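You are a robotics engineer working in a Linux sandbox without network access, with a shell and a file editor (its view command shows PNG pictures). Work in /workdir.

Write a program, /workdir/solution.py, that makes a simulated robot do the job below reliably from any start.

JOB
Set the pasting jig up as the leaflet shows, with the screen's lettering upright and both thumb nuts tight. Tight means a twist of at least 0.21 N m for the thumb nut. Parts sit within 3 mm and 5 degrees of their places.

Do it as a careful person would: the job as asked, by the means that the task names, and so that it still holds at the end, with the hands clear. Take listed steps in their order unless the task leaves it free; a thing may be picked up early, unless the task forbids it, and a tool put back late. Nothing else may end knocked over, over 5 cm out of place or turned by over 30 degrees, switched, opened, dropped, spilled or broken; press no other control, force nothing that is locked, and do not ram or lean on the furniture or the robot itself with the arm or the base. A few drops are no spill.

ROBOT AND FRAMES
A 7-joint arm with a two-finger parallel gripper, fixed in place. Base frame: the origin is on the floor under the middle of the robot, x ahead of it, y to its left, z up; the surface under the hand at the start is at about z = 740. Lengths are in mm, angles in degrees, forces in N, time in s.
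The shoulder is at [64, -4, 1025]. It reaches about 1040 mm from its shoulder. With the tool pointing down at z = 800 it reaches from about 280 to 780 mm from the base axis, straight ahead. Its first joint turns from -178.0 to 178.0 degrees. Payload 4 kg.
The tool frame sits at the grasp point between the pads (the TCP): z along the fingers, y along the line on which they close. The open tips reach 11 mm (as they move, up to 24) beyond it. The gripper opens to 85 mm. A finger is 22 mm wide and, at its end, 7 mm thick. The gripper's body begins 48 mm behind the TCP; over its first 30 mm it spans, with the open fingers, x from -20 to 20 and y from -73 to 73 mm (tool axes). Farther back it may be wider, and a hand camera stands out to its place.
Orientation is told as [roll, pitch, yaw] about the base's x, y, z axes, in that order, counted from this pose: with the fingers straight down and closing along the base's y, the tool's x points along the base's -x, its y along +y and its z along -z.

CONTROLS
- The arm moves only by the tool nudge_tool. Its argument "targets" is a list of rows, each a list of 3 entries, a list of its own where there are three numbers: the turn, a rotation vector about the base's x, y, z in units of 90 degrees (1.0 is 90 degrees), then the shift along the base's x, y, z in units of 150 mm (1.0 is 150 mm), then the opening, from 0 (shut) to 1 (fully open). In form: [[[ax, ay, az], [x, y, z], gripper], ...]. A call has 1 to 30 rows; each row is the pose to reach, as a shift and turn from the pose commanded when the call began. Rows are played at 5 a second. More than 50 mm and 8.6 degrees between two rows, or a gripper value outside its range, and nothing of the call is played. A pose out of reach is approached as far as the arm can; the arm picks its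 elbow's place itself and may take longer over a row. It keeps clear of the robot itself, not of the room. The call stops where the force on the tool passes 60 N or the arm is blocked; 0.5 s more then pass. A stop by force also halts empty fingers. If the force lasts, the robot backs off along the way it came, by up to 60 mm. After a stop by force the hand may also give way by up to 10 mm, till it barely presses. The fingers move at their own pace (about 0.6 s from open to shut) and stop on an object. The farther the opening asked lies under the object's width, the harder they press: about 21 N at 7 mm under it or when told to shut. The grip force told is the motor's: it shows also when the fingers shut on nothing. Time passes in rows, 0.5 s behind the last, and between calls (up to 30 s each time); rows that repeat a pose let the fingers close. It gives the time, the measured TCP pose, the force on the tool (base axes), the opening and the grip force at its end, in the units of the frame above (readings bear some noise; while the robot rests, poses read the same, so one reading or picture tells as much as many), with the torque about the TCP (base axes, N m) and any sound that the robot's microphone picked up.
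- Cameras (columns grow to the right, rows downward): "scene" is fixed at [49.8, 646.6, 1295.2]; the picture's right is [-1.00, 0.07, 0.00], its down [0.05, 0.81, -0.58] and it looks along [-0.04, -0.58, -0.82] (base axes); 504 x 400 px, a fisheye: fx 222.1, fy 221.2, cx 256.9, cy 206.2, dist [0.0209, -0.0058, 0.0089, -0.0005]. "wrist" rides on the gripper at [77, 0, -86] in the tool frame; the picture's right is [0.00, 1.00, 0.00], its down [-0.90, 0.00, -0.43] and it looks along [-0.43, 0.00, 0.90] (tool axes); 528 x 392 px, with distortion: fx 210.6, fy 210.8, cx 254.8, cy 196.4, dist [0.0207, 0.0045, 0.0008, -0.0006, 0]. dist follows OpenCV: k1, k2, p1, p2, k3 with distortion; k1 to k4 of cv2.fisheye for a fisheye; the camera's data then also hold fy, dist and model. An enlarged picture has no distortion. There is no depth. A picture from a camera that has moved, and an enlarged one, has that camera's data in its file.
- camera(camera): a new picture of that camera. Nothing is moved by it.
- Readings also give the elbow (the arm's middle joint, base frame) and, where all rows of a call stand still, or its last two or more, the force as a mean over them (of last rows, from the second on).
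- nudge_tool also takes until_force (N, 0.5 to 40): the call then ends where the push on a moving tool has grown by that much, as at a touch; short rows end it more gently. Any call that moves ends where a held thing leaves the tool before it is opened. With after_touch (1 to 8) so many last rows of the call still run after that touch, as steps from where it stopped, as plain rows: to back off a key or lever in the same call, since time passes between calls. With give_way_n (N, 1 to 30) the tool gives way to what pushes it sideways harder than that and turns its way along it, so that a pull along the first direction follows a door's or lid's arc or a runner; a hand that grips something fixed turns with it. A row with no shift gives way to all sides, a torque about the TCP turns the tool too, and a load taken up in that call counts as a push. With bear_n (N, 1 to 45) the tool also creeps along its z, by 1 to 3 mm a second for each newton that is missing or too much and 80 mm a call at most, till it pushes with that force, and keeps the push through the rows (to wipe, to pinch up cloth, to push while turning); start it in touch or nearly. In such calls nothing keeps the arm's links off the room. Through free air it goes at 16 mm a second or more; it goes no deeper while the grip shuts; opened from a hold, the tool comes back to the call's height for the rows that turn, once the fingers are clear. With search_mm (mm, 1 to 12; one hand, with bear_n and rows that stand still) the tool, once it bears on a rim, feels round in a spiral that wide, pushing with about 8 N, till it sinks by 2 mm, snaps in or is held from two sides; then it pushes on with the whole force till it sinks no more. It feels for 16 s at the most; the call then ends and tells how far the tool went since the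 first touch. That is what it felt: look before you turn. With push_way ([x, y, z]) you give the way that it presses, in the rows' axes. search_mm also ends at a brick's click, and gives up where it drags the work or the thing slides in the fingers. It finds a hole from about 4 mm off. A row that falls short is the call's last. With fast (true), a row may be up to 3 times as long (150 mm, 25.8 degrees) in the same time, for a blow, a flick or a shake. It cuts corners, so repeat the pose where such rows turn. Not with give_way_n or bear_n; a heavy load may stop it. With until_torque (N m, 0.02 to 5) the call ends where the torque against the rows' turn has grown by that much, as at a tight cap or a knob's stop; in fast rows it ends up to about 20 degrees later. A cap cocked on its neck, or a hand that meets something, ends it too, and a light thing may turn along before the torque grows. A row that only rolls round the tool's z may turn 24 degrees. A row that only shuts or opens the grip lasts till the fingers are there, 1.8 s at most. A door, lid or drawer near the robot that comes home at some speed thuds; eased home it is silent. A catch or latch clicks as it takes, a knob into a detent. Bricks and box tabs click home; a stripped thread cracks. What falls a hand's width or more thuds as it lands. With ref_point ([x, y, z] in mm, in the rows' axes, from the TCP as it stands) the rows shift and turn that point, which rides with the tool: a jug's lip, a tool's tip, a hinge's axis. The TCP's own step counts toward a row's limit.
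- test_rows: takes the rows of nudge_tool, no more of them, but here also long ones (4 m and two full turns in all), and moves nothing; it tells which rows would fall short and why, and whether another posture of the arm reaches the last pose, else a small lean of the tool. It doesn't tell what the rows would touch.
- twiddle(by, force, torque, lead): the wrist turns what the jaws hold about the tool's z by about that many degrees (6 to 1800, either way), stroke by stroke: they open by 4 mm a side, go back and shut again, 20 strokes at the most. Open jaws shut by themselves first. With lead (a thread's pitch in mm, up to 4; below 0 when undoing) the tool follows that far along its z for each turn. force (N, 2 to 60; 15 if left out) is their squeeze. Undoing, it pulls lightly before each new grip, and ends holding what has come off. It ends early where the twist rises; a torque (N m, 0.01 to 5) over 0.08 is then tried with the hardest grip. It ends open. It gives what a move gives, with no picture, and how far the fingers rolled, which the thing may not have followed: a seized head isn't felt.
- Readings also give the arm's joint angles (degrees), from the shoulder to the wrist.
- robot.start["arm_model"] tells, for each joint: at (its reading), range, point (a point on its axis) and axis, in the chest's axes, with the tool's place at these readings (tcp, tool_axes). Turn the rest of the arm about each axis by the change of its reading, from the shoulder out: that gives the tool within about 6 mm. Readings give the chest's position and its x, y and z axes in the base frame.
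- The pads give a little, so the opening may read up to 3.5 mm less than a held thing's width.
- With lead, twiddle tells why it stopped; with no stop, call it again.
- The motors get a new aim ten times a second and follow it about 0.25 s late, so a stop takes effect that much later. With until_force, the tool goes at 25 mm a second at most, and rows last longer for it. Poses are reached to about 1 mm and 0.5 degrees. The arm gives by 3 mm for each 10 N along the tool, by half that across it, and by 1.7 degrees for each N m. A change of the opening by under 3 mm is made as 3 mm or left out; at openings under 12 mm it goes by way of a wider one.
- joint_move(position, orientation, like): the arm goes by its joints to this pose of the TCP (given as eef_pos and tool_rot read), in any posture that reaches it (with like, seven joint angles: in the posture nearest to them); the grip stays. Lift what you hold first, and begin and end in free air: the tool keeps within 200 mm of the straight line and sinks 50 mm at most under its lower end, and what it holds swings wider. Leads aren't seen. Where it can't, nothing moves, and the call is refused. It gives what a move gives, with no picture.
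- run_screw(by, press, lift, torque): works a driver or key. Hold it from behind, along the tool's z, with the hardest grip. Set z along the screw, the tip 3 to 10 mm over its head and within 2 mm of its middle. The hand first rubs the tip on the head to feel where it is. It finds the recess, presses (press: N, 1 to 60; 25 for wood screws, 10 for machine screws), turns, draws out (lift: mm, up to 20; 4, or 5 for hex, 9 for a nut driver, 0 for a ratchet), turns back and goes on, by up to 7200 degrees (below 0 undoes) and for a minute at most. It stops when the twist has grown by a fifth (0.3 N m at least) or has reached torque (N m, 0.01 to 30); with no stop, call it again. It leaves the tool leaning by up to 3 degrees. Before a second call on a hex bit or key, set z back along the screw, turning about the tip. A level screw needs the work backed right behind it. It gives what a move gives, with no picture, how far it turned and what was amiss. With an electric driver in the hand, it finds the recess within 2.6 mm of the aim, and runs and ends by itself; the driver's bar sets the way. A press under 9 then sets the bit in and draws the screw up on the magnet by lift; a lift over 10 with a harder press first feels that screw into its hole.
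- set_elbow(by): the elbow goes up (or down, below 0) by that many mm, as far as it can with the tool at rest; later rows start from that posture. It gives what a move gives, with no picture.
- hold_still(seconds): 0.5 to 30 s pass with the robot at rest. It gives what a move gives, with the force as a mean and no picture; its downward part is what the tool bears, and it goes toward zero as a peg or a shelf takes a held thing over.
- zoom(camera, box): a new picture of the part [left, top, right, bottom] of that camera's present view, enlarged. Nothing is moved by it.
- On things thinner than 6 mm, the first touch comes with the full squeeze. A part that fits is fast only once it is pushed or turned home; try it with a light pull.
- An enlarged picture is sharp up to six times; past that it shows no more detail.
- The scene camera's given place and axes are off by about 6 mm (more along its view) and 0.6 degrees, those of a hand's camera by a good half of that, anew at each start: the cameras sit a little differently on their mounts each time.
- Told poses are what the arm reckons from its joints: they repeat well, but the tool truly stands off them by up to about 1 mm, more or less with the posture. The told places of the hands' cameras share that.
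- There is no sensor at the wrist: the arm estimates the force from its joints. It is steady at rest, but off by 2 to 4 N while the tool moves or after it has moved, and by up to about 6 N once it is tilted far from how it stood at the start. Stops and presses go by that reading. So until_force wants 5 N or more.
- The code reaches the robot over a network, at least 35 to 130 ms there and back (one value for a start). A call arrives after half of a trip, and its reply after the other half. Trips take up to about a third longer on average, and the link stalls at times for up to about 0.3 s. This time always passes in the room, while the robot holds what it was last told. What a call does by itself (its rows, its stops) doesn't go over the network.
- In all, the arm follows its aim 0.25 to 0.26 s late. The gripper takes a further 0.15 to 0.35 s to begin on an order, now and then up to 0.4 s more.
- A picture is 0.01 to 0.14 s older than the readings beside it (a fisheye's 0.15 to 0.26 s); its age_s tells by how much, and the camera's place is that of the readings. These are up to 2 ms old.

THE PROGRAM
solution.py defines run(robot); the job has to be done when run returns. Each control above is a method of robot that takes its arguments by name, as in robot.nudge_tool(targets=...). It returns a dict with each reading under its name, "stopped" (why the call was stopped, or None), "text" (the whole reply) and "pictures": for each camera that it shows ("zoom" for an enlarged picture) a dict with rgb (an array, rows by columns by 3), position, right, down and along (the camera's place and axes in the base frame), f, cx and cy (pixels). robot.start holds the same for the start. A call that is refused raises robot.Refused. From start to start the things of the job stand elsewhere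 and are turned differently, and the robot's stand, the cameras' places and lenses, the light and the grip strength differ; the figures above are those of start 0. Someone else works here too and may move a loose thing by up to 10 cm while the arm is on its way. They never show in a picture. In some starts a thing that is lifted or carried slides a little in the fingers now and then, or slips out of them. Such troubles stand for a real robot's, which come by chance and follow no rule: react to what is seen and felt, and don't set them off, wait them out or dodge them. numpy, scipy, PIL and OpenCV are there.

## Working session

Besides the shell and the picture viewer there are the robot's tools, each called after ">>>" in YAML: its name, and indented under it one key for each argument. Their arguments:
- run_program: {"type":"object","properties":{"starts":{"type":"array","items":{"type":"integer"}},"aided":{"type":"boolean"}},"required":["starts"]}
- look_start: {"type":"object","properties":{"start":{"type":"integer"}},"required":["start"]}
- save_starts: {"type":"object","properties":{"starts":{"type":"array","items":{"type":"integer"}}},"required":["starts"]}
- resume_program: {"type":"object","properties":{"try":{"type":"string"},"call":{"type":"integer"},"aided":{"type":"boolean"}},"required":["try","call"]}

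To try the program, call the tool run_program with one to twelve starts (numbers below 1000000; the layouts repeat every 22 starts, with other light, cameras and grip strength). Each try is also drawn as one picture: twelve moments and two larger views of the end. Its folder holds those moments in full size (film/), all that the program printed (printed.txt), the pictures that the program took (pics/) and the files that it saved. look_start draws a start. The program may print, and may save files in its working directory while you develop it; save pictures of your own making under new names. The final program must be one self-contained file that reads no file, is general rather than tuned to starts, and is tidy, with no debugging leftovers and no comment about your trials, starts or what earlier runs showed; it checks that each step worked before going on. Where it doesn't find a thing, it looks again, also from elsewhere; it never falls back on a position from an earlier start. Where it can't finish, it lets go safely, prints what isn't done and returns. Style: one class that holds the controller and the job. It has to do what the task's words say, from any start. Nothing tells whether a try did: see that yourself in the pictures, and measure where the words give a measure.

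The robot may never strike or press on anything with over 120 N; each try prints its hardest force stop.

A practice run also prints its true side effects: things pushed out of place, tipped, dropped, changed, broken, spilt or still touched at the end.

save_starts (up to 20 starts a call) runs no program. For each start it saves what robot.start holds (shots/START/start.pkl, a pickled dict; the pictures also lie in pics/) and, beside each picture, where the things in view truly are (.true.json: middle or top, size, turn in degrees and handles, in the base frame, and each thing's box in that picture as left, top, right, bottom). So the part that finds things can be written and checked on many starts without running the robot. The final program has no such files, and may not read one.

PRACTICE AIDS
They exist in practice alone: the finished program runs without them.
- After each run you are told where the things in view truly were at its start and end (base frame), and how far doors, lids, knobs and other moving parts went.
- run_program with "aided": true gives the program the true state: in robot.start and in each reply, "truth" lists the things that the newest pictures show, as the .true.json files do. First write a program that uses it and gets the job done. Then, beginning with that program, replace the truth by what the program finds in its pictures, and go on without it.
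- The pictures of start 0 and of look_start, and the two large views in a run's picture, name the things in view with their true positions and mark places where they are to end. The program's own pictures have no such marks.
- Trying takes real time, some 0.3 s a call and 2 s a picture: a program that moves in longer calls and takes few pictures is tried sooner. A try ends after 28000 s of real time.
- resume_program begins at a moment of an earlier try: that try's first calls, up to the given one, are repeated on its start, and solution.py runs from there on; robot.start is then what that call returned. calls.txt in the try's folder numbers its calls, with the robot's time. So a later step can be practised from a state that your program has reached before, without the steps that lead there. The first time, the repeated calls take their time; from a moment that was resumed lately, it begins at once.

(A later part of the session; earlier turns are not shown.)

```bash
cd /workdir && cat build.sh && ./build.sh && wc -l src/*.py solution.py && ls dev && ls
```

```text
#!/bin/sh
cd /workdir
if [ "$1" = final ]; then cat src/*.py > solution.py; else cat src/*.py dev/trace.py > solution.py; fi
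python3 -c "import runpy; runpy.run_path('solution.py')" && wc -l solution.py
1755 solution.py
   150 src/a_geom.py
   147 src/b_shapes.py
   430 src/c_vision.py
   277 src/d_plan.py
   633 src/e_robot.py
  1755 solution.py
  3392 total
cal.pkl
cal21.pkl
data.py
exp_drop.py
exp_sq.py
held.py
lib0.py
m1.py
m2.py
m3.py
meas.py
photo.py
replay.py
slides.py
sub.py
survey_tmp.py
t1.py
t10.py
t11.py
t12.py
t13.py
t14.py
t15.py
t16.py
t17.py
t18.py
t19.py
t2.py
t20.py
t21.py
t22.py
t23.py
t24.py
t25.py
t26.py
t3.py
t4.py
t5.py
t6.py
t7.py
t8.py
t9.py
tile.py
trace.py
build.sh
dev
pics
runs
shots
solution.py
src
start0
view
```

```bash
cd /workdir && sed -n 1,520p src/e_robot.py
```

```text
# ---------------------------------------------------------------------------- the job

# The leaflet's steps: the part, its pose on the jig, and the heights over that pose at which it
# has to pass a rim or find a hole.
SEATS = [
    Record(name="chalkboard", kind="chalkboard", pose=flat(0, NEST_Y, PLATE), entries=[8]),
    Record(name="right stop peg", kind="peg", pose=flat(HOLE[0], HOLE[1], 6), entries=[34, 14]),
    Record(name="left stop peg", kind="peg", pose=flat(-HOLE[0], HOLE[1], 6), entries=[34, 14]),
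    Record(name="screen", kind="screen", pose=flat(0, NEST_Y, PLATE + 4), entries=[16]),
    Record(name="right toe clamp", kind="clamp", pose=flat(STUD[0], STUD[1], PLATE, 180), entries=[54]),
    Record(name="left toe clamp", kind="clamp", pose=flat(-STUD[0], STUD[1], PLATE), entries=[54]),
    Record(name="right thumb nut", kind="nut", pose=flat(STUD[0], STUD[1], 62), entries=[12]),
    Record(name="left thumb nut", kind="nut", pose=flat(-STUD[0], STUD[1], 62), entries=[12]),
    Record(name="squeegee", kind="squeegee", pose=flat(0, SLOT_Y, 7), entries=[13]),
]
NEEDED = {"screen": 1, "chalkboard": 1, "squeegee": 1, "clamp": 2, "nut": 2, "peg": 2}
THREAD_LENGTH, THREAD_PITCH, TWIST = 6.0, 1.0, 0.3
NUT_OPENING = 44.0
AT_SLOT_SIDE = pose((0, 1.2, 0), (-1.5, 0, 0))
TOUCH = 7.0
TOLERANCE = 3.0
MOST_ATTEMPTS = 12


class JigSetter:
    """Drives the robot through the leaflet's steps. A step that fails raises RuntimeError."""

    def __init__(self, robot):
        self.robot = robot
        self.things, self.spots, self.tried, self.mirages = [], [], [], []
        self.jig = self.home = self.held = self.wood = self.last_seen = None
        self.opening, self.mount = FULL_OPENING, np.eye(4)
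        self.note(robot.start)
        self.lens = make_view(robot.start["pictures"]["wrist"], self.mount, 1.0, None)
        self.lens_on_tool = inverse(self.tool) @ self.lens.eye

    # ------------------------------------------------------------------------ what is where

    def others(self, thing):
        return [other for other in self.things if other is not thing]

    def all(self, kind):
        return [thing for thing in self.things if thing.kind == kind]

    def add(self, kind, place):
        self.things.append(Record(kind=kind, pose=place, seat=None, checked=False, tight=False))
        return self.things[-1]

    def forget(self, thing):
        self.things, self.last_seen = self.others(thing), middle(thing)

    def missing(self):
        return [kind for kind, count in NEEDED.items() if len(self.all(kind)) < count]

    def part_in(self, seat):
        return next((thing for thing in self.things if thing.seat is seat), None)

    def done(self, seat):
        part = self.part_in(seat)
        return part is not None and part.checked and (seat.kind != "nut" or part.tight)

    def shift_jig(self, place):
        change = place @ inverse(self.jig.pose)
        for thing in self.things:
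            if thing.seat or thing is self.jig:
                thing.pose = squared(change @ thing.pose)

    # ------------------------------------------------------------------------ moving

    def note(self, reply):
        turn = Rotation.from_euler("xyz", reply["tool_rot"], degrees=True).as_rotvec(degrees=True)
        self.tool = pose(reply["eef_pos"], turn) @ FINGERS_DOWN
        self.width, self.elbow = reply["gripper_width"], reply["elbow"]
        if self.held:
            self.held.pose = self.tool @ self.held.grip
        return reply

    def rows(self, poses):
        """The poses as rows for the robot, with turns that run on smoothly past a half turn."""
        rows, last = [], np.zeros(3)
        for p in poses:
            turn = turn_between(self.tool, p)
            last = min(turn, turn - 360 * unit(turn), key=lambda way: np.linalg.norm(way - last))
            rows.append([(last / 90).tolist(), ((p - self.tool)[:3, 3] / 150).tolist(), self.opening / FULL_OPENING])
        return rows

    def play(self, poses, batch=20, **guards):
        """Moves the tool through the poses, so many at a time; tells whether nothing stopped it."""
        for first in range(0, len(poses), batch):
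            if first and not guards:
                self.raise_elbow()
            reply = self.note(self.robot.nudge_tool(targets=self.rows(poses[first:first + batch]), **guards))
            if self.held and self.width < max(self.held.width - 6, 3):
                lost, self.held = self.held, None
                self.forget(lost)
                raise RuntimeError(f"the {lost.kind} slipped out of the fingers")
            if reply["stopped"] or (first + batch < len(poses) and self.off(poses[first + batch - 1]) > 8):
                return False
        return True

    def off(self, goal):
        return apart(self.tool, goal)

    def glide(self, goal, step, **guards):
        return self.play(between(self.tool, goal, step, min(step / 2, 8.0)), **guards)

    def settle(self, goal, within=0.5):
        for _ in range(3):
            if self.off(goal) > within:
                self.play([*between(self.tool, goal, 5.0, 3.0), goal])

    def set_jaws(self, opening):
        self.opening = opening
        self.play([self.tool])

    def load(self):
        return apply(self.held.grip, surface(self.held.kind)) if self.held else None

    def rise(self):
        above = lifted(self.tool, self.width)
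        if self.off(above) > 3:
            self.glide(above, 12.0)

    def raise_elbow(self):
        sag = elbow_of(wrist_of(self.tool))[2] - self.elbow[2]
        if sag > 30:
            self.note(self.robot.set_elbow(by=float(sag)))

    def unwind(self):
        """Goes to free air and there brings the joints back to their usual posture."""
        ahead = float(heading(self.tool[:3, 3] - SHOULDER))
        free = apply(flat(*SHOULDER, ahead), (400, 0, 60))
        self.glide(shifted(self.tool, free - self.tool[:3, 3]), 25.0)
        self.note(self.robot.joint_move(position=free.tolist(), orientation=[0, 0, wrap(ahead + 180)],
                                        like=[ahead, 12, 0, 85, 0, 82, 0]))

    def hover(self, goal, opening=FULL_OPENING):
        """Goes over the top of all things till it is above a pose; empty jaws take the opening on the way."""
        for prepare in (self.raise_elbow, self.raise_elbow, self.unwind):
            if not self.held:
                self.rise()
                self.opening = opening
            prepare()
            poses = route(self.tool, goal, self.width if self.held else opening, self.others(self.held), self.load())
            slanted = max(angle_between(end[:3, 2], -UP) for end in (self.tool, goal)) > 40
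            self.play(poses, 4 if slanted else 20)
            if self.off(poses[-1]) < 4:
                return
        raise RuntimeError("the arm did not get to where it was sent")

    def travel(self, goal, opening=FULL_OPENING):
        """Goes above a pose and feels its way down to it."""
        self.hover(goal, opening)
        if self.off(goal) > 4 and (not self.glide(goal, 5.0, until_force=2 * TOUCH) or self.off(goal) > 5):
            raise RuntimeError("something is in the hand's way")

    # ------------------------------------------------------------------------ looking

    def snap(self, point, half):
        """An enlarged picture that shows at least this far round the point."""
        lens = self.lens
        lens.eye = self.tool @ self.lens_on_tool
        extent = lens.size * np.clip(half / pixel_size(lens, point) / lens.size[1], 1 / 12, 1 / 2)
        centre = np.clip(project(lens, point), extent, lens.size - extent)
        reply = self.robot.zoom(camera="wrist", box=np.r_[centre - extent, centre + extent].tolist())
        picture = reply["pictures"]["zoom"]
        wood = wood_colour(picture["rgb"][::4, ::4]) if self.wood is None else self.wood
        return make_view(picture, self.mount, wood, (fingers(round(self.width)), self.tool))

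    def face(self, point, distance, roll=0.0):
        """Takes the camera to this distance from the point; tells whether there is such a place."""
        for tool in viewpoints(point, distance, roll):
            if clearance(tool, FULL_OPENING, self.others(self.held)) > 25:
                self.hover(tool)
                return True
        return False

    def look(self, point, distance, half, roll=0.0, aside=0.0):
        """A list with one picture from over the point or beside it, or with none if the hand can't go there."""
        across = np.cross(UP, unit((point - SHOULDER) * [1, 1, 0]))
        return [self.snap(point, half)] if self.face(point + aside * across, distance, roll) else []

    def find_jig(self):
        ahead = heading(self.tool[:3, 3] - SHOULDER)
        for distance, swing in itertools.product((600, 450), (0, -35, 35, -70, 70)):
            point = apply(flat(*SHOULDER[:2], BENCH, ahead + swing), (distance, 0, 0))
            for view in self.look(point, 500, 390):
                for found in detect(view, "jig", point, 480, []):
                    if found.edges > 0.72 and found.share > 0.5:
                        self.wood = wood_colour(pick_round(view, found.pose[:3, 3], 260))
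                        self.jig = self.add("jig", levelled(found.pose))
                        return
        raise RuntimeError("the jig is not to be seen")

    def find_leaflet(self):
        """The leaflet stands behind the jig, in the way of hand and camera."""
        facing = self.jig.pose
        if facing[:3, 1] @ (facing[:3, 3] - SHOULDER) < 0:
            facing = facing @ flat(yaw=180)
        for roll in (0, 50, -50):
            for view in self.look(apply(facing, (0, 230, 60)), 520, 400, roll):
                found = best_fit(view, "leaflet", [facing @ flat(0, 250, 0, yaw) for yaw in range(-28, 29, 7)],
                                 220, self.things)
                if found.edges > 0.55:
                    self.add("leaflet", found.pose)
                    return
        raise RuntimeError("the leaflet is not to be seen")

    def calibrate(self):
        """Learns how the camera sits on the hand from pictures of the jig that have to agree."""
        stands = ((300, 0, 170), (300, 0, -170), (300, 90, 0), (205, 90, 0), (205, -90, 0), (300, -90, 0))
        views = [view for distance, roll, aside in stands
                 for view in self.look(apply(self.jig.pose, UP * PLATE), distance, 180, roll, aside)]
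        place, mount = agreement(views, "jig", self.jig.pose)
        if sum(judge(corrected(view, mount), "jig", place).edges > 0.7 for view in views) < max(3, len(views) - 1):
            raise RuntimeError("the pictures of the jig do not agree")
        self.jig.pose, self.mount = place, self.mount @ mount

    def is_new(self, found):
        """Whether a find is neither a known part nor something that a closer look has twice ruled out."""
        def near(points):
            return sum(np.linalg.norm(middle(found) - point) < 12 for point in points)

        return not near(map(middle, self.all(found.kind))) and near(self.mirages) < 2

    def take_stock(self, views, centre, span, fallen=False, leaning=False):
        """Adds the missing parts that the pictures show round the centre."""
        for kind in self.missing():
            if kind == "squeegee":
                rest = [thing for thing in self.things if thing.kind != "holder"]
                for found in identify(views, "squeegee in its holder", centre, span, rest)[:1]:
                    self.things = rest
                    self.add("holder", found.pose)
                    self.add("squeegee", shifted(found.pose, UP * HOLDER_FLOOR))
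            wanted = NEEDED[kind] - len(self.all(kind))
            finds = identify(views, kind, centre, span, self.things, fallen) if wanted else []
            if leaning and sum(found.edges > 0.9 for found in finds) < wanted:
                finds += identify(views, kind, apply(self.jig.pose, UP * (PLATE + 3)), 150, self.things, True)
                empty = [self.jig.pose @ seat.pose for seat in SEATS if seat.kind == kind and not self.part_in(seat)]
                finds += identify_leaning(views, kind, centre, span, self.things, empty)
            for found in convincing(filter(self.is_new, finds))[:wanted]:
                self.add(kind, found.pose)

    def search_near(self, point):
        """Looks from three sides for missing parts near a point, however they have come to lie."""
        point = np.array([*point[:2], BENCH])
        views = [view for aside in (130, 0, -130) for view in self.look(point, 270, 170, aside / 4, aside)]
        if views:
            self.take_stock(views, point, 190, fallen=True, leaning=True)

    def search(self):
        """Finds the missing parts: where one was last seen, then round the jig from high up and from close by."""
        fallen, jig = self.last_seen is not None, self.jig.pose[:3, 3]
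        if fallen:
            self.search_near(self.last_seen)
        wide = [(-170, -270), (-170, 0), (-170, 270), (150, 270), (150, 0), (150, -270)]
        close = [(x, y * side) for x, side in ((-220, 1), (-20, -1), (180, 1)) for y in (-340, -115, 115, 340)]
        for stands, distance, half, roll in ((wide, 430, 280, 0), (close, 290, 200, 35)):
            if self.missing():
                points = apply(flat(*jig, heading(jig - SHOULDER)), np.pad(stands, ((0, 0), (0, 1))))
                self.take_stock([view for point in points for view in self.look(point, distance, half, roll)],
                                jig, 520, fallen)
        if self.missing():
            self.search_near(jig)

    def locate_jig(self, views, spans=(0, 25)):
        """Follows the jig, and all that sits on it, in pictures of which the first is the widest."""
        before = self.jig.pose
        for span in spans:
            start = levelled(before)
            if span:
                turns = sorted(range(-span // 3, span // 3 + 1, 4), key=abs)
                start = best_fit(views[0], "jig", [start @ flat(yaw=yaw) for yaw in turns], span, []).pose
            self.shift_jig(start)
            others = self.others(self.jig)
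            self.shift_jig(refine(views, "jig", start, (3, 3, 0.7, 0.15, 0.15, 1.5), others, 7.0)[0])
            if judge(views[0], "jig", self.jig.pose, others).edges > 0.7:
                return True
        self.shift_jig(before)
        return False

    def follow_jig(self, views):
        """Tells whether the pictures show the jig near its known place; if not, finds it from higher up."""
        if self.locate_jig(views):
            return True
        for roll in (0, 60, -60):
            views = self.look(middle(self.jig), 400, 280, roll)
            if views and self.locate_jig(views, (0, 130)):
                self.home = self.jig.pose
                return False
        raise RuntimeError("the jig is not to be seen")

    def locate_part(self, thing, view):
        """Follows a loose part in a close picture; tells whether it is still there."""
        kind, others = thing.kind, self.others(thing)
        on_bench = apply(thing.pose, SHAPES[kind].corners)[:, 2].min() < BENCH + 2
        spread = (2, 2, 0.3 if on_bench else 1, 0.2, 0.2, 4)
        fit = best_fit(view, kind, spins(kind, thing.pose), 7, others, spread)
        if fit.edges < 0.85:
            turned = [flat(*middle(thing), yaw) @ pose(-middle(thing)) @ thing.pose for yaw in range(-24, 25, 6)]
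            moved = best_fit(view, kind, turned, 24, others, spread)
            fit = moved if moved.edges > max(fit.edges + 0.05, 0.75) else fit
        if fit.edges < 0.65 or fit.colour < 0.15:
            return False
        thing.pose = right_way_round(view, fit.pose, others) if kind == "screen" else fit.pose
        return True

    def locate_held(self):
        """Measures how the part sits in the fingers."""
        held = self.held
        fit = fit_in_hand(self.snap(middle(held), 1.4 * SHAPES[held.kind].radius), held.kind, held.pose, self.tool)
        if fit.edges > 0.65:
            held.pose, held.grip = fit.pose, inverse(self.tool) @ fit.pose

    def inspect(self, thing):
        """Looks whether a part sits in its seat, if need be from another side; if not, it counts as lost."""
        seat, kind, others, thing.checked = thing.seat, thing.kind, self.others(thing), False
        spread = (0.7, 0.7, 3 if kind == "nut" else 0.5, 2 if kind == "squeegee" else 0.5, 0.5, 3)
        for roll in (None, 0, 60):
            if roll is not None:
                self.face(middle(thing), 190, roll)
            close = self.snap(middle(thing), SHAPES[kind].radius + 20)
            if self.follow_jig([self.snap(middle(self.jig), 150), close]):
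                fit = best_fit(close, kind, spins(kind, thing.pose), 5, others, spread, self.jig.pose)
                place = right_way_round(close, fit.pose, others) if kind == "screen" else fit.pose
                if fit.edges > 0.72 and fit.colour > 0.12 and self.astray(seat, place) < TOLERANCE:
                    thing.pose, thing.checked = place, True
                    return
        self.forget(thing)
        raise RuntimeError(f"the {seat.name} does not sit in its place")

    def astray(self, seat, place):
        """How far a part is from its seat; a nut may be anywhere on its thread."""
        goal = self.jig.pose @ seat.pose
        if seat.kind == "nut":
            goal = shifted(goal, UP * np.clip((place - goal)[2, 3], 0, THREAD_LENGTH))
        return min(misplaced(seat.kind, place, same) for same in alike(seat.kind, goal))

    # ------------------------------------------------------------------------ handling

    def untried(self, plan):
        return all(max(apart(plan.take, old.take), apart(plan.put, old.put)) > 20 for old in self.tried)

    def within_reach(self, plan):
        """Asks the robot whether its arm can follow a plan without meeting its limits or its body."""
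        here, take, put = (lifted(tool, plan.opening) for tool in (self.tool, plan.take, plan.put))
        stops = [self.tool, here, take, plan.take, take, put, plan.put]
        poses = [p for a, b in zip(stops, stops[1:]) for p in between(a, b, 250.0, 45.0)]
        return "would fall short" not in self.robot.test_rows(targets=self.rows(poses))

    def choose(self, seat):
        """A new plan to bring a part to its seat, or else to a spot from which that can be done; and which it is."""
        loose = [thing for thing in self.all(seat.kind) if not thing.seat]
        if not loose:
            raise RuntimeError(f"no {seat.kind} is to be seen")
        goals = alike(seat.kind, self.jig.pose @ seat.pose)
        direct = heapq.merge(*(grasps(thing, goals, self.others(thing)) for thing in loose), key=lambda plan: plan.cost)
        staged = (plan for thing in loose for plan in stagings(thing, goals, self.spots, self.others(thing)))
        doubtful = []
        for plans in (direct, staged):
            for plan in itertools.islice(filter(self.untried, plans), 32):
                if self.within_reach(plan):
                    return plan, plans is direct
                doubtful.append((plan, plans is direct))
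        if doubtful:
            return doubtful[0]
        self.tried = []
        self.forget(loose[0])
        raise RuntimeError(f"the hand cannot take the {seat.kind} where it lies")

    def grasp(self, plan):
        """Goes to a part, looks whether it is as planned for, and shuts the fingers on it."""
        thing = plan.thing
        planned = thing.pose
        self.tried.append(plan)
        self.travel(backed(plan.take, STAND_OFF), plan.opening)
        if not self.locate_part(thing, self.snap(middle(thing), SHAPES[thing.kind].radius + 25)):
            self.mirages.append(middle(thing))
            self.forget(thing)
            raise RuntimeError(f"the {thing.kind} is not where it was")
        if misplaced(thing.kind, thing.pose, planned) > 6:
            raise RuntimeError(f"the {thing.kind} lies otherwise than planned for")
        at = thing.pose @ plan.turned @ plan.tool
        self.glide(backed(at, 25), 8.0)
        if self.glide(at, 2.5, until_force=TOUCH + 2):
            self.settle(at, 0.8)
            self.set_jaws(0.0)
            if abs(self.width + 1 - plan.width) < 3.5:
                thing.planned_tool, thing.grip, thing.width = plan.tool, inverse(plan.tool), self.width
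                thing.origin, self.held = thing.pose @ plan.turned, thing
                return
        self.release(plan.opening)
        self.forget(thing)
        raise RuntimeError(f"the fingers did not get round the {thing.kind}")

    def release(self, opening):
        """Lets the arm come to rest, lets the part settle between barely open fingers, opens and backs away."""
        self.play([self.tool] * 2)
        if self.held:
            self.held = None
            self.set_jaws(max(self.width + 3.5, 12.0))
        self.set_jaws(max(opening, self.opening))
        self.glide(backed(self.tool, STAND_OFF), 6.0)

    def carrying(self, place, height):
        """The tool pose that holds the part this high over a place."""
        return shifted(place, UP * height) @ inverse(self.held.grip)

    def height_over(self, place):
        return (self.held.pose - place)[2, 3]

    def lower(self, place, height):
        """Lowers the part gently to a height over its place; tells whether it got there untouched."""
        return self.glide(self.carrying(place, height), 1.5, until_force=TOUCH)

    def press_home(self, place, entry, rest):
        """Lowers the part till it rests this high over its place, feeling round if it bears on the entry."""
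        self.lower(place, rest - 2.5)
        if self.height_over(place) > entry - 3:
            self.play([self.tool] * 3, bear_n=9, search_mm=4, push_way=[0, 0, -1])
        if rest + 2 < self.height_over(place) < entry - 2:
            self.glide(shifted(self.tool, UP * (rest - 2.5 - self.height_over(place))), 1.5, until_force=TOUCH + 4)

    def slot_in(self, slot):
        """Stands the squeegee in a slot, against one side, since its edge is too narrow to stand on."""
        ways = [[self.carrying(place, 0) for place in corner_first(slot, end)] for end in (1, -1)]
        stops = [self.tool, *min(ways, key=lambda way: strain(way[0])), self.carrying(slot @ AT_SLOT_SIDE, 1)]
        if self.play([p for a, b in zip(stops, stops[1:]) for p in [*between(a, b, 2.0, 2.0), b]], until_force=2 * TOUCH):
            self.lower(slot @ AT_SLOT_SIDE, -3)

    def can_carry(self, place):
        tool = self.carrying(place, 0)
        return reachable(tool, REACH + 12, 172) and clearance(tool, self.width, self.others(self.held)) > -1

    def put_down(self, place):
        """Sets the held part down: in this pose if the way it is held allows, else by touch."""
        thing = self.held
        planned = place @ thing.planned_tool
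        self.hover(planned)
        self.locate_held()
        goal = self.carrying(place, 0) if self.can_carry(place) else planned
        self.travel(shifted(goal, UP * 20))
        if thing.kind == "squeegee" and place[2, 2] > 0.99 and self.can_carry(place):
            self.slot_in(place)
        elif self.glide(shifted(goal, UP * -2), 1.5, until_force=TOUCH) and self.off(goal) > 5:
            raise RuntimeError(f"the {thing.kind} cannot be set down there")
        as_planned = misplaced(thing.kind, thing.pose, place) < TOLERANCE
        self.release(self.width + 10)
        if as_planned:
            thing.pose = place
        else:
            self.forget(thing)

    def let_go(self):
        """Sets the held part down on whatever lies beneath it."""
        thing = self.held
        self.glide(shifted(self.tool, UP * (BENCH - apply(self.tool, self.load())[:, 2].min())), 3.0, until_force=TOUCH)
        self.release(self.width + 10)
        self.forget(thing)

    def line_up(self, base, on_base, height):
        """Looks and corrects till the part hangs this high over its place on the base, a part or the jig."""
        for _ in range(5):
            self.locate_held()
            views = [self.snap(middle(self.jig), 150)]
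            if SHAPES[self.held.kind].radius < 50:
                views.append(self.snap(apply(base.pose @ on_base, UP * min(height, 30)), 50))
            if not self.follow_jig(views):
                return False
            if base is not self.jig:
                base.pose = refine(views, base.kind, base.pose, (1.5, 1.5, 0.4, 0.1, 0.1, 1), self.others(base), 4.0)[0]
            if not self.can_carry(base.pose @ on_base):
                raise RuntimeError(f"the {self.held.kind} has to be taken anew")
            goal = self.carrying(base.pose @ on_base, height)
            if self.off(goal) < 1.2:
                break
            drop = (self.tool - goal)[2, 3]
            if drop > 3:
                self.settle(shifted(goal, UP * drop), 1.5)
                self.glide(goal, 3.0, until_force=TOUCH + 2)
            else:
                self.settle(goal)
        return True

    def insert(self, seat, goal):
        """Brings the held part home in its seat, or a nut to the start of its thread."""
        base = self.all("chalkboard")[0] if seat.kind == "screen" else self.jig
        on_base = inverse(self.jig.pose) @ goal
        if seat.kind == "screen":
            on_base = flat(z=4, yaw=0 if base.pose[:3, 0] @ goal[:3, 0] > 0 else 180)
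        rest = THREAD_LENGTH if seat.kind == "nut" else 0.0
        for _ in range(4):
            self.hover(self.carrying(base.pose @ on_base, seat.entries[0] + 15))
            if not all(self.line_up(base, on_base, entry + 4) for entry in seat.entries):
                continue
            place = base.pose @ on_base
            if seat.kind == "squeegee":
                self.slot_in(place)
            else:
                self.press_home(place, seat.entries[-1], rest)
            if self.height_over(place) < rest + (5 if seat.kind == "squeegee" else 2):
                return shifted(place, UP * rest)
            self.glide(shifted(self.tool, UP * (seat.entries[0] + 10 - self.height_over(place))), 4.0)
        raise RuntimeError(f"the {seat.name} does not go in")

    def draw_in(self, stud):
        """Slides the jig, by the clamp on this stud, till the upright hand can reach the stud's nut."""
        clamp = min(self.all("clamp"), key=lambda thing: np.linalg.norm(thing.pose[:3, 3] - apply(self.jig.pose, stud)))
        loose = [thing for thing in self.others(self.jig) if not thing.seat]
        path = plan_pull(self.jig.pose, self.home, stud, loose)
        plan = next(filter(self.untried, grasps(clamp, [clamp.pose], self.others(clamp))), None)
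        if not plan:
            raise RuntimeError("the hand cannot take hold of the jig")
        self.grasp(plan)
        self.held, hold = None, inverse(self.jig.pose) @ self.tool
        slid = self.play([place @ hold for place in path[1:]], until_force=25)
        self.shift_jig(levelled(self.tool @ inverse(hold)))
        seat, clamp.seat = clamp.seat, None
```

```bash
cd /workdir && sed -n 520,640p src/e_robot.py && cat src/d_plan.py
```

```text
        seat, clamp.seat = clamp.seat, None
        clamp.pose = self.tool @ clamp.grip
        if self.locate_jig([self.snap(middle(self.jig), 150)]):
            turn = turn_between(clamp.pose, self.jig.pose @ seat.pose)[2]
            self.settle(flat(*clamp.pose[:3, 3], turn) @ pose(-clamp.pose[:3, 3]) @ self.tool)
        clamp.pose, clamp.seat = self.jig.pose @ seat.pose, seat
        self.release(plan.opening)
        self.inspect(clamp)
        if not slid:
            raise RuntimeError("the jig does not slide")

    def tighten(self, nut):
        """Runs a nut down its stud till it stops the wrist with the full twist, twice running."""
        stops = 0
        for _ in range(10):
            seat = self.jig.pose @ nut.seat.pose
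            left = np.clip((nut.pose - seat)[2, 3], 0, THREAD_LENGTH + 1)
            if stops > 1 and left < 1.5:
                nut.tight = True
                return
            grip = twisting_grip(shifted(seat, UP * left), self.others(nut))
            self.travel(backed(grip, 25), NUT_OPENING)
            if self.glide(grip, 2.5, until_force=TOUCH + 2):
                self.settle(grip)
                reply = self.note(self.robot.twiddle(by=900, lead=THREAD_PITCH, force=15, torque=TWIST))
                nut.pose = shifted(seat, UP * max(0.0, left + (self.tool - grip)[2, 3]))
                stops = stops + 1 if "torque" in (reply["stopped"] or "") else 0
            self.release(NUT_OPENING)
            self.inspect(nut)
        raise RuntimeError(f"the {nut.seat.name} does not come tight")

    # ------------------------------------------------------------------------ the steps

    def survey(self):
        """Finds the jig, the leaflet and the parts."""
        self.things = []
        self.find_jig()
        self.find_leaflet()
        self.calibrate()
        self.search()
        self.home = self.jig.pose
        self.spots = [middle(thing)[:2] for thing in self.things if thing.kind in NEEDED]

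    def advance(self, seat):
        """Does the next thing that this seat needs."""
        if seat.kind in self.missing():
            self.search()
        for thing in self.all(seat.kind):
            if not thing.seat and not self.part_in(seat) and self.astray(seat, thing.pose) < TOLERANCE:
                thing.seat = seat
        part = self.part_in(seat)
        if part and not part.checked:
            self.face(middle(part), 190)
            return self.inspect(part)
        if seat.kind == "nut" and range_of(apply(self.jig.pose, seat.pose[:3, 3])) > NUT_RANGE:
            return self.draw_in(seat.pose[:3, 3] * [1, 1, 0])
        if part:
            return self.tighten(part)
        plan, direct = self.choose(seat)
        self.grasp(plan)
        self.glide(shifted(self.tool, UP * 20), 4.0)
        if not direct:
            return self.put_down(plan.goal)
        place = self.insert(seat, plan.goal)
        self.release(plan.opening)
        plan.thing.pose, plan.thing.seat = place, seat
        return self.inspect(plan.thing)

    def review(self):
        """Looks once more at the parts that no other one holds down."""
        for thing in list(self.things):
            if thing.seat and thing.kind in ("peg", "nut", "squeegee"):
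                self.face(middle(thing), 190)
                self.inspect(thing)

    def attempt(self, step, *arguments):
        """Runs a step and tells whether it worked; if not, a held part goes back to where it was taken."""
        try:
            step(*arguments)
            return True
        except (RuntimeError, self.robot.Refused) as trouble:
            print(trouble)
        if self.held and step == self.put_down:
            self.attempt(self.let_go)
        elif self.held and step != self.let_go:
            self.attempt(self.put_down, self.held.origin)
        return False

    def withdraw(self):
        """Takes the hand away from the work."""
        self.rise()
        if self.jig:
            self.look(middle(self.jig), 300, 150)

    def run(self):
        attempts, reviewed = {seat.name: 0 for seat in SEATS}, False
        working = any(self.attempt(self.survey) for _ in range(3))
        while working and not reviewed and not self.held:
            seat = next((seat for seat in SEATS if not self.done(seat)), None)
            name = seat.name if seat else "review"
            attempts[name] = attempts.get(name, 0) + 1
            working = attempts[name] <= MOST_ATTEMPTS
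            if working and seat:
                self.attempt(self.advance, seat)
            elif working:
                reviewed = self.attempt(self.review)
        self.attempt(self.withdraw)
        for seat in SEATS:
            if not self.done(seat):
                print(f"not done: the {seat.name}")


def run(robot):
    JigSetter(robot).run()


# ---------------------------------------------------------------------------- planning

def round_grips(z, width, period):
    return [((0, 0, z), flat(yaw=yaw)[:3, 0], width, 0) for yaw in range(0, 180, period)]


def wall_grips(x, y, z, wall):
    return [((side * x, 0, z), (1, 0, 0), wall, 12) for side in (1, -1)] + \
           [((0, side * y, z), (0, 1, 0), wall, 0) for side in (1, -1)]


# A point that the pads must cover, the line on which they close, the width there, and a penalty.
GRIPS = {
    "chalkboard": wall_grips(75, 52.5, 15, 10),
    "screen": wall_grips(65.8, 43.3, 23.5, 7),
    "peg": round_grips(44, 16, 15) + [((0, 0, 34), (0, 1, 0), 16, 0), ((0, 0, 25), (0, 0, 1), 50, 30)],
    "clamp": [((0, 0, 32), (0, 1, 0), 22, 0), ((14.35, 0, 37), (1, 0, 0), 52.7, 25),
              ((0, 0, 18), (1, 0, 0), 24, 20), ((0, 0, 21), (0, 0, 1), 42, 20)],
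    "nut": round_grips(10.5, 28, 36) + [((0, 0, 8), (0, 0, 1), 16, 20)],
    "squeegee": [((0, 0, 50), (0, 1, 0), 9, 0), *(((0, y, 50), (1, 0, 0), 70, 25 + 5 * abs(y)) for y in (0, 3, -3))],
}
CLEAR_HEIGHT = BENCH + 90.0
CARRY_ROOM = 17.0
STAND_OFF = 45.0
NUT_RANGE = 705.0
JIG_GYRATION = 115.0


@functools.lru_cache(maxsize=None)
def hand_balls(opening):
    """Fingers, gripper, camera and wrist as points with radii, in tool axes."""
    tip, half = fingertip(opening), opening / 2
    side = [(x, half + out * (7 + back / 5), tip - back, 0)
            for x in np.linspace(-11, 11, 5) for out in (0, 0.5, 1) for back in (0, 5, 10, 16, 24, 32, 40)]
    side += [(x, half + out, z, 14) for x in (-6, 6) for out, z in ((14, tip - 52), (20, -66))] + [(0, 28, -72, 24)]
    core = [(0, 0, -70, 22), (0, 0, -105, 38), (0, 0, -140, 38), (82, 0, -97, 32)]
    core += [(0, 0, z, 47) for z in (-190, -230, -270, -310)]
    return np.vstack([side, np.multiply(side, [1, -1, 1, 1]), core])


def clearance(tool, opening, things):
    """The least room between hand or forearm and the bench or any of the things."""
    balls, wrist = hand_balls(round(opening)), wrist_of(tool)
    forearm = wrist + np.outer([0.3, 0.6], elbow_of(wrist) - wrist)
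    room = gap_to(things, np.vstack([apply(tool, balls[:, :3]), forearm]))
    return float((room - [*balls[:, 3], 55, 55]).min())


def backed(tool, by):
    return tool @ pose((0, 0, -by))


def lifted(tool, opening, load=None):
    """The pose straight above in which hand and load, given by points on it, pass over all parts."""
    balls = hand_balls(round(opening))
    lowest = (apply(tool, balls[:, :3])[:, 2] - balls[:, 3]).min()
    if load is not None:
        lowest = min(lowest, apply(tool, load)[:, 2].min())
    return shifted(tool, UP * max(0.0, CLEAR_HEIGHT - lowest))


def between(a, b, step, turn=8.0):
    """Poses from a to b, rolling the way that keeps the last joint in its range."""
    (lean_a, yaw_a, roll_a), (lean_b, yaw_b, roll_b) = posture(a), posture(b)
    yaw_b = yaw_a + roll_b - roll_a + wrap(yaw_b - roll_b - yaw_a + roll_a)
    shift = b[:3, 3] - a[:3, 3]
    count = 1 + int(max(np.linalg.norm(shift) / step, (abs(yaw_b - yaw_a) + np.linalg.norm(lean_b - lean_a)) / turn))
    return [tool_pose(a[:3, 3] + shift * t, lean_a + (lean_b - lean_a) * t, yaw_a + (yaw_b - yaw_a) * t)
            for t in np.arange(1, count + 1) / count]


def leeway(tool, opening, things, load):
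    """The least room round the hand and its load, if it has one."""
    room = clearance(tool, opening, things)
    return room if load is None else min(room, gap_to(things, apply(tool, load)).min())


def skimming(poses, start, goal, opening, things, load):
    """The poses let down near to what lies beneath them, so that a part that slips has not far to fall."""
    heights = np.array([p[2, 3] for p in poses])
    for i, p in enumerate(poses):
        while leeway(shifted(p, UP * (heights[i] - 4 - p[2, 3])), opening, things, load) > CARRY_ROOM:
            heights[i] -= 4
    heights[[0, -1]] = np.maximum(heights[[0, -1]], (start[2, 3], goal[2, 3]))
    rows = np.abs(np.subtract.outer(range(len(poses)), range(len(poses))))
    heights = (heights - 20.0 * np.maximum(rows - 1, 0)).max(axis=1)
    return [shifted(p, UP * (height - p[2, 3])) for p, height in zip(poses, heights)]


def route(start, goal, opening, things, load=None):
    """Poses that lead up and across till over the goal, drawn in toward the robot where something is in the way."""
    choices, ends = [], [lifted(end, opening, load) for end in (start, goal)]
    for inward, rise in ((0, 0), (70, 0), (150, 0), (70, 100), (150, 200), (250, 100)):
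        stops = [shifted(end, unit((SHOULDER - end[:3, 3]) * [1, 1, 0]) * inward + UP * rise) for end in ends]
        stops = [ends[0], *stops, ends[1]]
        across = [ends[0]] + [p for a, b in zip(stops, stops[1:]) if np.abs(a - b).max() > 1e-3
                              for p in between(a, b, 40.0 if load is None else 25.0)]
        room = min([leeway(p, opening, things, load) for p in across] + [12.0])
        choices.append((room - 8 * (not all(reachable(p, REACH + 10, 178) for p in across)), across))
        if choices[-1][0] >= 12:
            break
    across = max(choices, key=lambda choice: choice[0])[1]
    if load is not None:
        across = skimming(across, start, goal, opening, things, load)
    return [*between(start, across[0], 12.0), *across, across[-1]]


def strain(tool):
    """A penalty for tilt, roll and stretch; infinite out of reach."""
    tilt = angle_between(tool[:3, 2], -UP)
    if tilt > 76 or not reachable(tool, REACH + 7):
        return np.inf
    stretch = np.linalg.norm(wrist_of(tool) - SHOULDER)
    return (0.3 * tilt + tilt ** 2 / 150 + max(0, abs(posture(tool)[2]) - 60) ** 2 / 250
            + max(0, stretch - 680) ** 2 / 70)


def alike(kind, place):
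    """The poses, turned about its own z, in which a thing is just the same."""
    return [place @ flat(yaw=yaw) for yaw in range(0, 360, max(15, LOOKS[kind][2]))]


def holds(kind):
    """All ways for the pads to lie on a thing, swung about the line between them: pose, width and penalty."""
    for (point, axis, width, penalty), flip, swing in itertools.product(GRIPS[kind], (1, -1), range(0, 360, 5)):
        closing = flip * np.array(axis, float)
        ahead = -UP if abs(closing[2]) < 0.5 else np.array([1.0, 0.0, 0.0])
        grip = frame(np.cross(closing, ahead), closing, ahead, point) @ pose(turn=(0, swing, 0))
        camera = apply(grip, CAMERA + (0, 0, 6 - fingertip(width)))
        overhead = max(0.0, 28 - angle_between(camera - SHAPES[kind].centre, UP))
        yield grip, width, penalty + (2 if kind == "squeegee" else 1) * overhead


def grasps(thing, goals, others):
    """Plans to take a thing and set it down in one of the goal poses, the least strained first."""
    shape, kind = SHAPES[thing.kind], thing.kind
    turns = [np.eye(4)] + [pose((0, 0, 2 * shape.centre[2]), (0, 180, 0))] * (kind == "peg")
    places, ways = [thing.pose @ turn for turn in turns] + list(goals), list(holds(kind))
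    depths = list(itertools.product((12, 9, 6.5, 5, 3.5), (0, 6, -6), (7, 4)))

    def hand(way, sink, aside, gap):
        grip, width, _ = ways[way]
        return grip @ pose((aside, 0, sink - fingertip(width))), width, min(width + 2 * gap, FULL_OPENING)

    @functools.lru_cache(maxsize=None)
    def effort(place, way):
        return strain(places[place] @ hand(way, 6, 0, 0)[0])

    @functools.lru_cache(maxsize=None)
    def room(place, way, depth):
        tool, width, opening = hand(way, *depth)
        at = places[place] @ tool
        stops = at, lifted(at, width, apply(inverse(tool), shape.corners)), backed(at, STAND_OFF)
        if not all(reachable(stop, REACH + 8, 160) for stop in stops):
            return 0.0
        return grasp_room(kind, places[place], tool, width, opening, others)

    options = sorted((ways[way][2] + effort(start, way) + effort(goal, way), start, goal, way)
                     for start in range(len(turns)) for way in range(len(ways)) if np.isfinite(effort(start, way))
                     for goal in range(len(turns), len(places)) if np.isfinite(effort(goal, way)))
    queue = [(cost + 12 - sink + abs(aside) + 2 * (7 - gap), False, *option, (sink, aside, gap))
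             for cost, *option in options[:3000] for sink, aside, gap in depths]
    heapq.heapify(queue)
    offered = set()
    while queue:
        cost, checked, start, goal, way, depth = heapq.heappop(queue)
        if (start, goal, way) in offered:
            continue
        if checked:
            offered.add((start, goal, way))
            tool, width, opening = hand(way, *depth)
            yield Record(cost=cost, thing=thing, turned=turns[start], tool=tool, width=width, opening=opening,
                         goal=places[goal], take=places[start] @ tool, put=places[goal] @ tool)
        elif room(start, way, depth) > 1.2 and room(goal, way, depth) > 1.2:
            least = min(room(start, way, depth), room(goal, way, depth))
            heapq.heappush(queue, (cost + 3 * max(0.0, 4 - least), True, start, goal, way, depth))


def grasp_room(kind, place, tool, width, opening, others):
    """The least room that the hand has while it comes to a thing, shuts and lifts."""
    itself, at = Record(kind=kind, pose=place), place @ tool
    room = min(clearance(at, width, others), clearance(at @ pose((0, 0, fingertip(width) - fingertip(opening))),
                                                       opening, [*others, itself]))
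    for back in (15, 30, STAND_OFF):
        if room > 1.2:
            room = min(room, clearance(backed(at, back), opening, [*others, itself]),
                       clearance(shifted(at, UP * 1.5 * back), width, others))
    return room


def surface(kind):
    """Points all over a thing."""
    shape = SHAPES[kind]
    return np.vstack([shape.corners, shape.edges[::3, :3], *(points[:150] for points in shape.skin.values())])


def room_for(kind, place, others):
    """The least distance between a thing in this pose and the others."""
    body = apply(place, surface(kind))
    return min((distance_to(SHAPES[t.kind], apply(inverse(t.pose), body)).min() for t in others), default=np.inf)


def stagings(thing, goals, spots, others):
    """Plans that set a thing down on a free spot, upright or else so that it can be stood up next."""
    def places(spot, down):
        if thing.kind == "squeegee" and down[2] == -1:
            every = [place for other in others if other.kind == "holder"
                     for place in alike("squeegee", shifted(other.pose, UP * HOLDER_FLOOR))]
            return every if thing.pose[2, 2] < 0.9 else []
        every = [flat(*spot, BENCH, yaw) @ resting(thing.kind, down) for yaw in range(0, 360, 30)]
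        return [place for place in every
                if room_for(thing.kind, place, others) > 20 and misplaced(thing.kind, thing.pose, place) > 20]

    free = [spot for spot in spots if gap_to(others, np.array([[*spot, BENCH + 40]]))[0] > 30]
    free.sort(key=lambda spot: abs(range_of([*spot, 0]) - 500) + 0.3 * np.linalg.norm(spot - thing.pose[:2, 3]))
    for down, spot in itertools.product([-UP, *LOOKS[thing.kind][3][:2]], free[:4]):
        upright = places(spot, -UP) + goals
        rests = [place for place in places(spot, down)
                 if down[2] == -1 or any(grasps(Record(kind=thing.kind, pose=place), upright, others))]
        yield from itertools.islice(grasps(thing, rests, others), 8)


def corner_first(slot, end):
    """Poses that take the squeegee into a slot: one corner in, along to the slot's end, then the other corner."""
    corner = np.array([35.0 * end, 0.0, 0.0])
    return [slot @ pose(corner + (end * along, 0, height), (0, end * swing, 0)) @ pose(-corner)
            for along, height, swing in ((-2.5, 17, 8), (-2.5, 9, 8), (1.8, 9, 8), (1.8, 7, 0), (0.5, 4, 0))]


def range_of(point):
    return np.linalg.norm((point - SHOULDER)[:2])


def plan_pull(jig, home, stud, others):
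    """Poses through which the jig slides when one stud is pulled into reach of the upright hand.

    Of the ways to pull, the one is taken that keeps the jig nearest its home and off other things.
    """
    choices = []
    for aside in range(-60, 61, 10):
        path = [jig]
        while range_of(apply(path[-1], stud)) > NUT_RANGE - 5:
            arm = path[-1][:3, :3] @ stud
            pull = 3 * flat(yaw=aside)[:3, :3] @ unit((SHOULDER - apply(path[-1], stud)) * [1, 1, 0])
            turn = np.cross(arm, pull)[2] / (arm[:2] @ arm[:2] + JIG_GYRATION ** 2)
            path.append(flat(*(path[-1][:3, 3] + pull - turn * np.cross(UP, arm)),
                             heading(path[-1][:3, 0]) + np.degrees(turn)))
        strayed = max(np.linalg.norm((path[-1] - home)[:2, 3]) / 50, abs(turn_between(home, path[-1])[2]) / 30)
        crowded = max(0.0, 8 - min(room_for("jig", place, others) for place in path[::-3]))
        choices.append((strayed + 10 * max(0.0, strayed - 0.85) + 0.05 * crowded, path))
    return min(choices, key=lambda choice: choice[0])[1]


def twisting_grip(nut, others):
    """The tool pose along a nut's axis that leaves the hand the most room for its strokes."""
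    position = apply(nut, UP * (fingertip(28) + 3.0))
    outward = heading(position - SHOULDER) + 180

    def room(roll):
        return min(20.0, *(clearance(backed(tool_pose(position, (0, 0, 0), outward + roll + stroke), 30), 44, others)
                           for stroke in range(-150, 151, 30)))

    return tool_pose(position, (0, 0, 0), outward + max((30, 0, 60, -30, 90, -60, 120), key=room))


def misplaced(kind, place, seat):
    """How far a thing is from where it should be: its farthest corner, or the ends of its axis or handle."""
    points = {"peg": [(0, 0, 0), (0, 0, 50)], "nut": [(0, 0, 0), (0, 0, 16)],
              "squeegee": [(-35, 0, 42), (35, 0, 42)]}.get(kind, SHAPES[kind].corners)
    return np.linalg.norm(apply(place, points) - apply(seat, points), axis=1).max()


def apart(a, b):
    """How far two tool poses are from each other, a degree counting like 1.5 mm."""
    return max(np.linalg.norm((a - b)[:3, 3]), 1.5 * np.linalg.norm(turn_between(a, b)))
```

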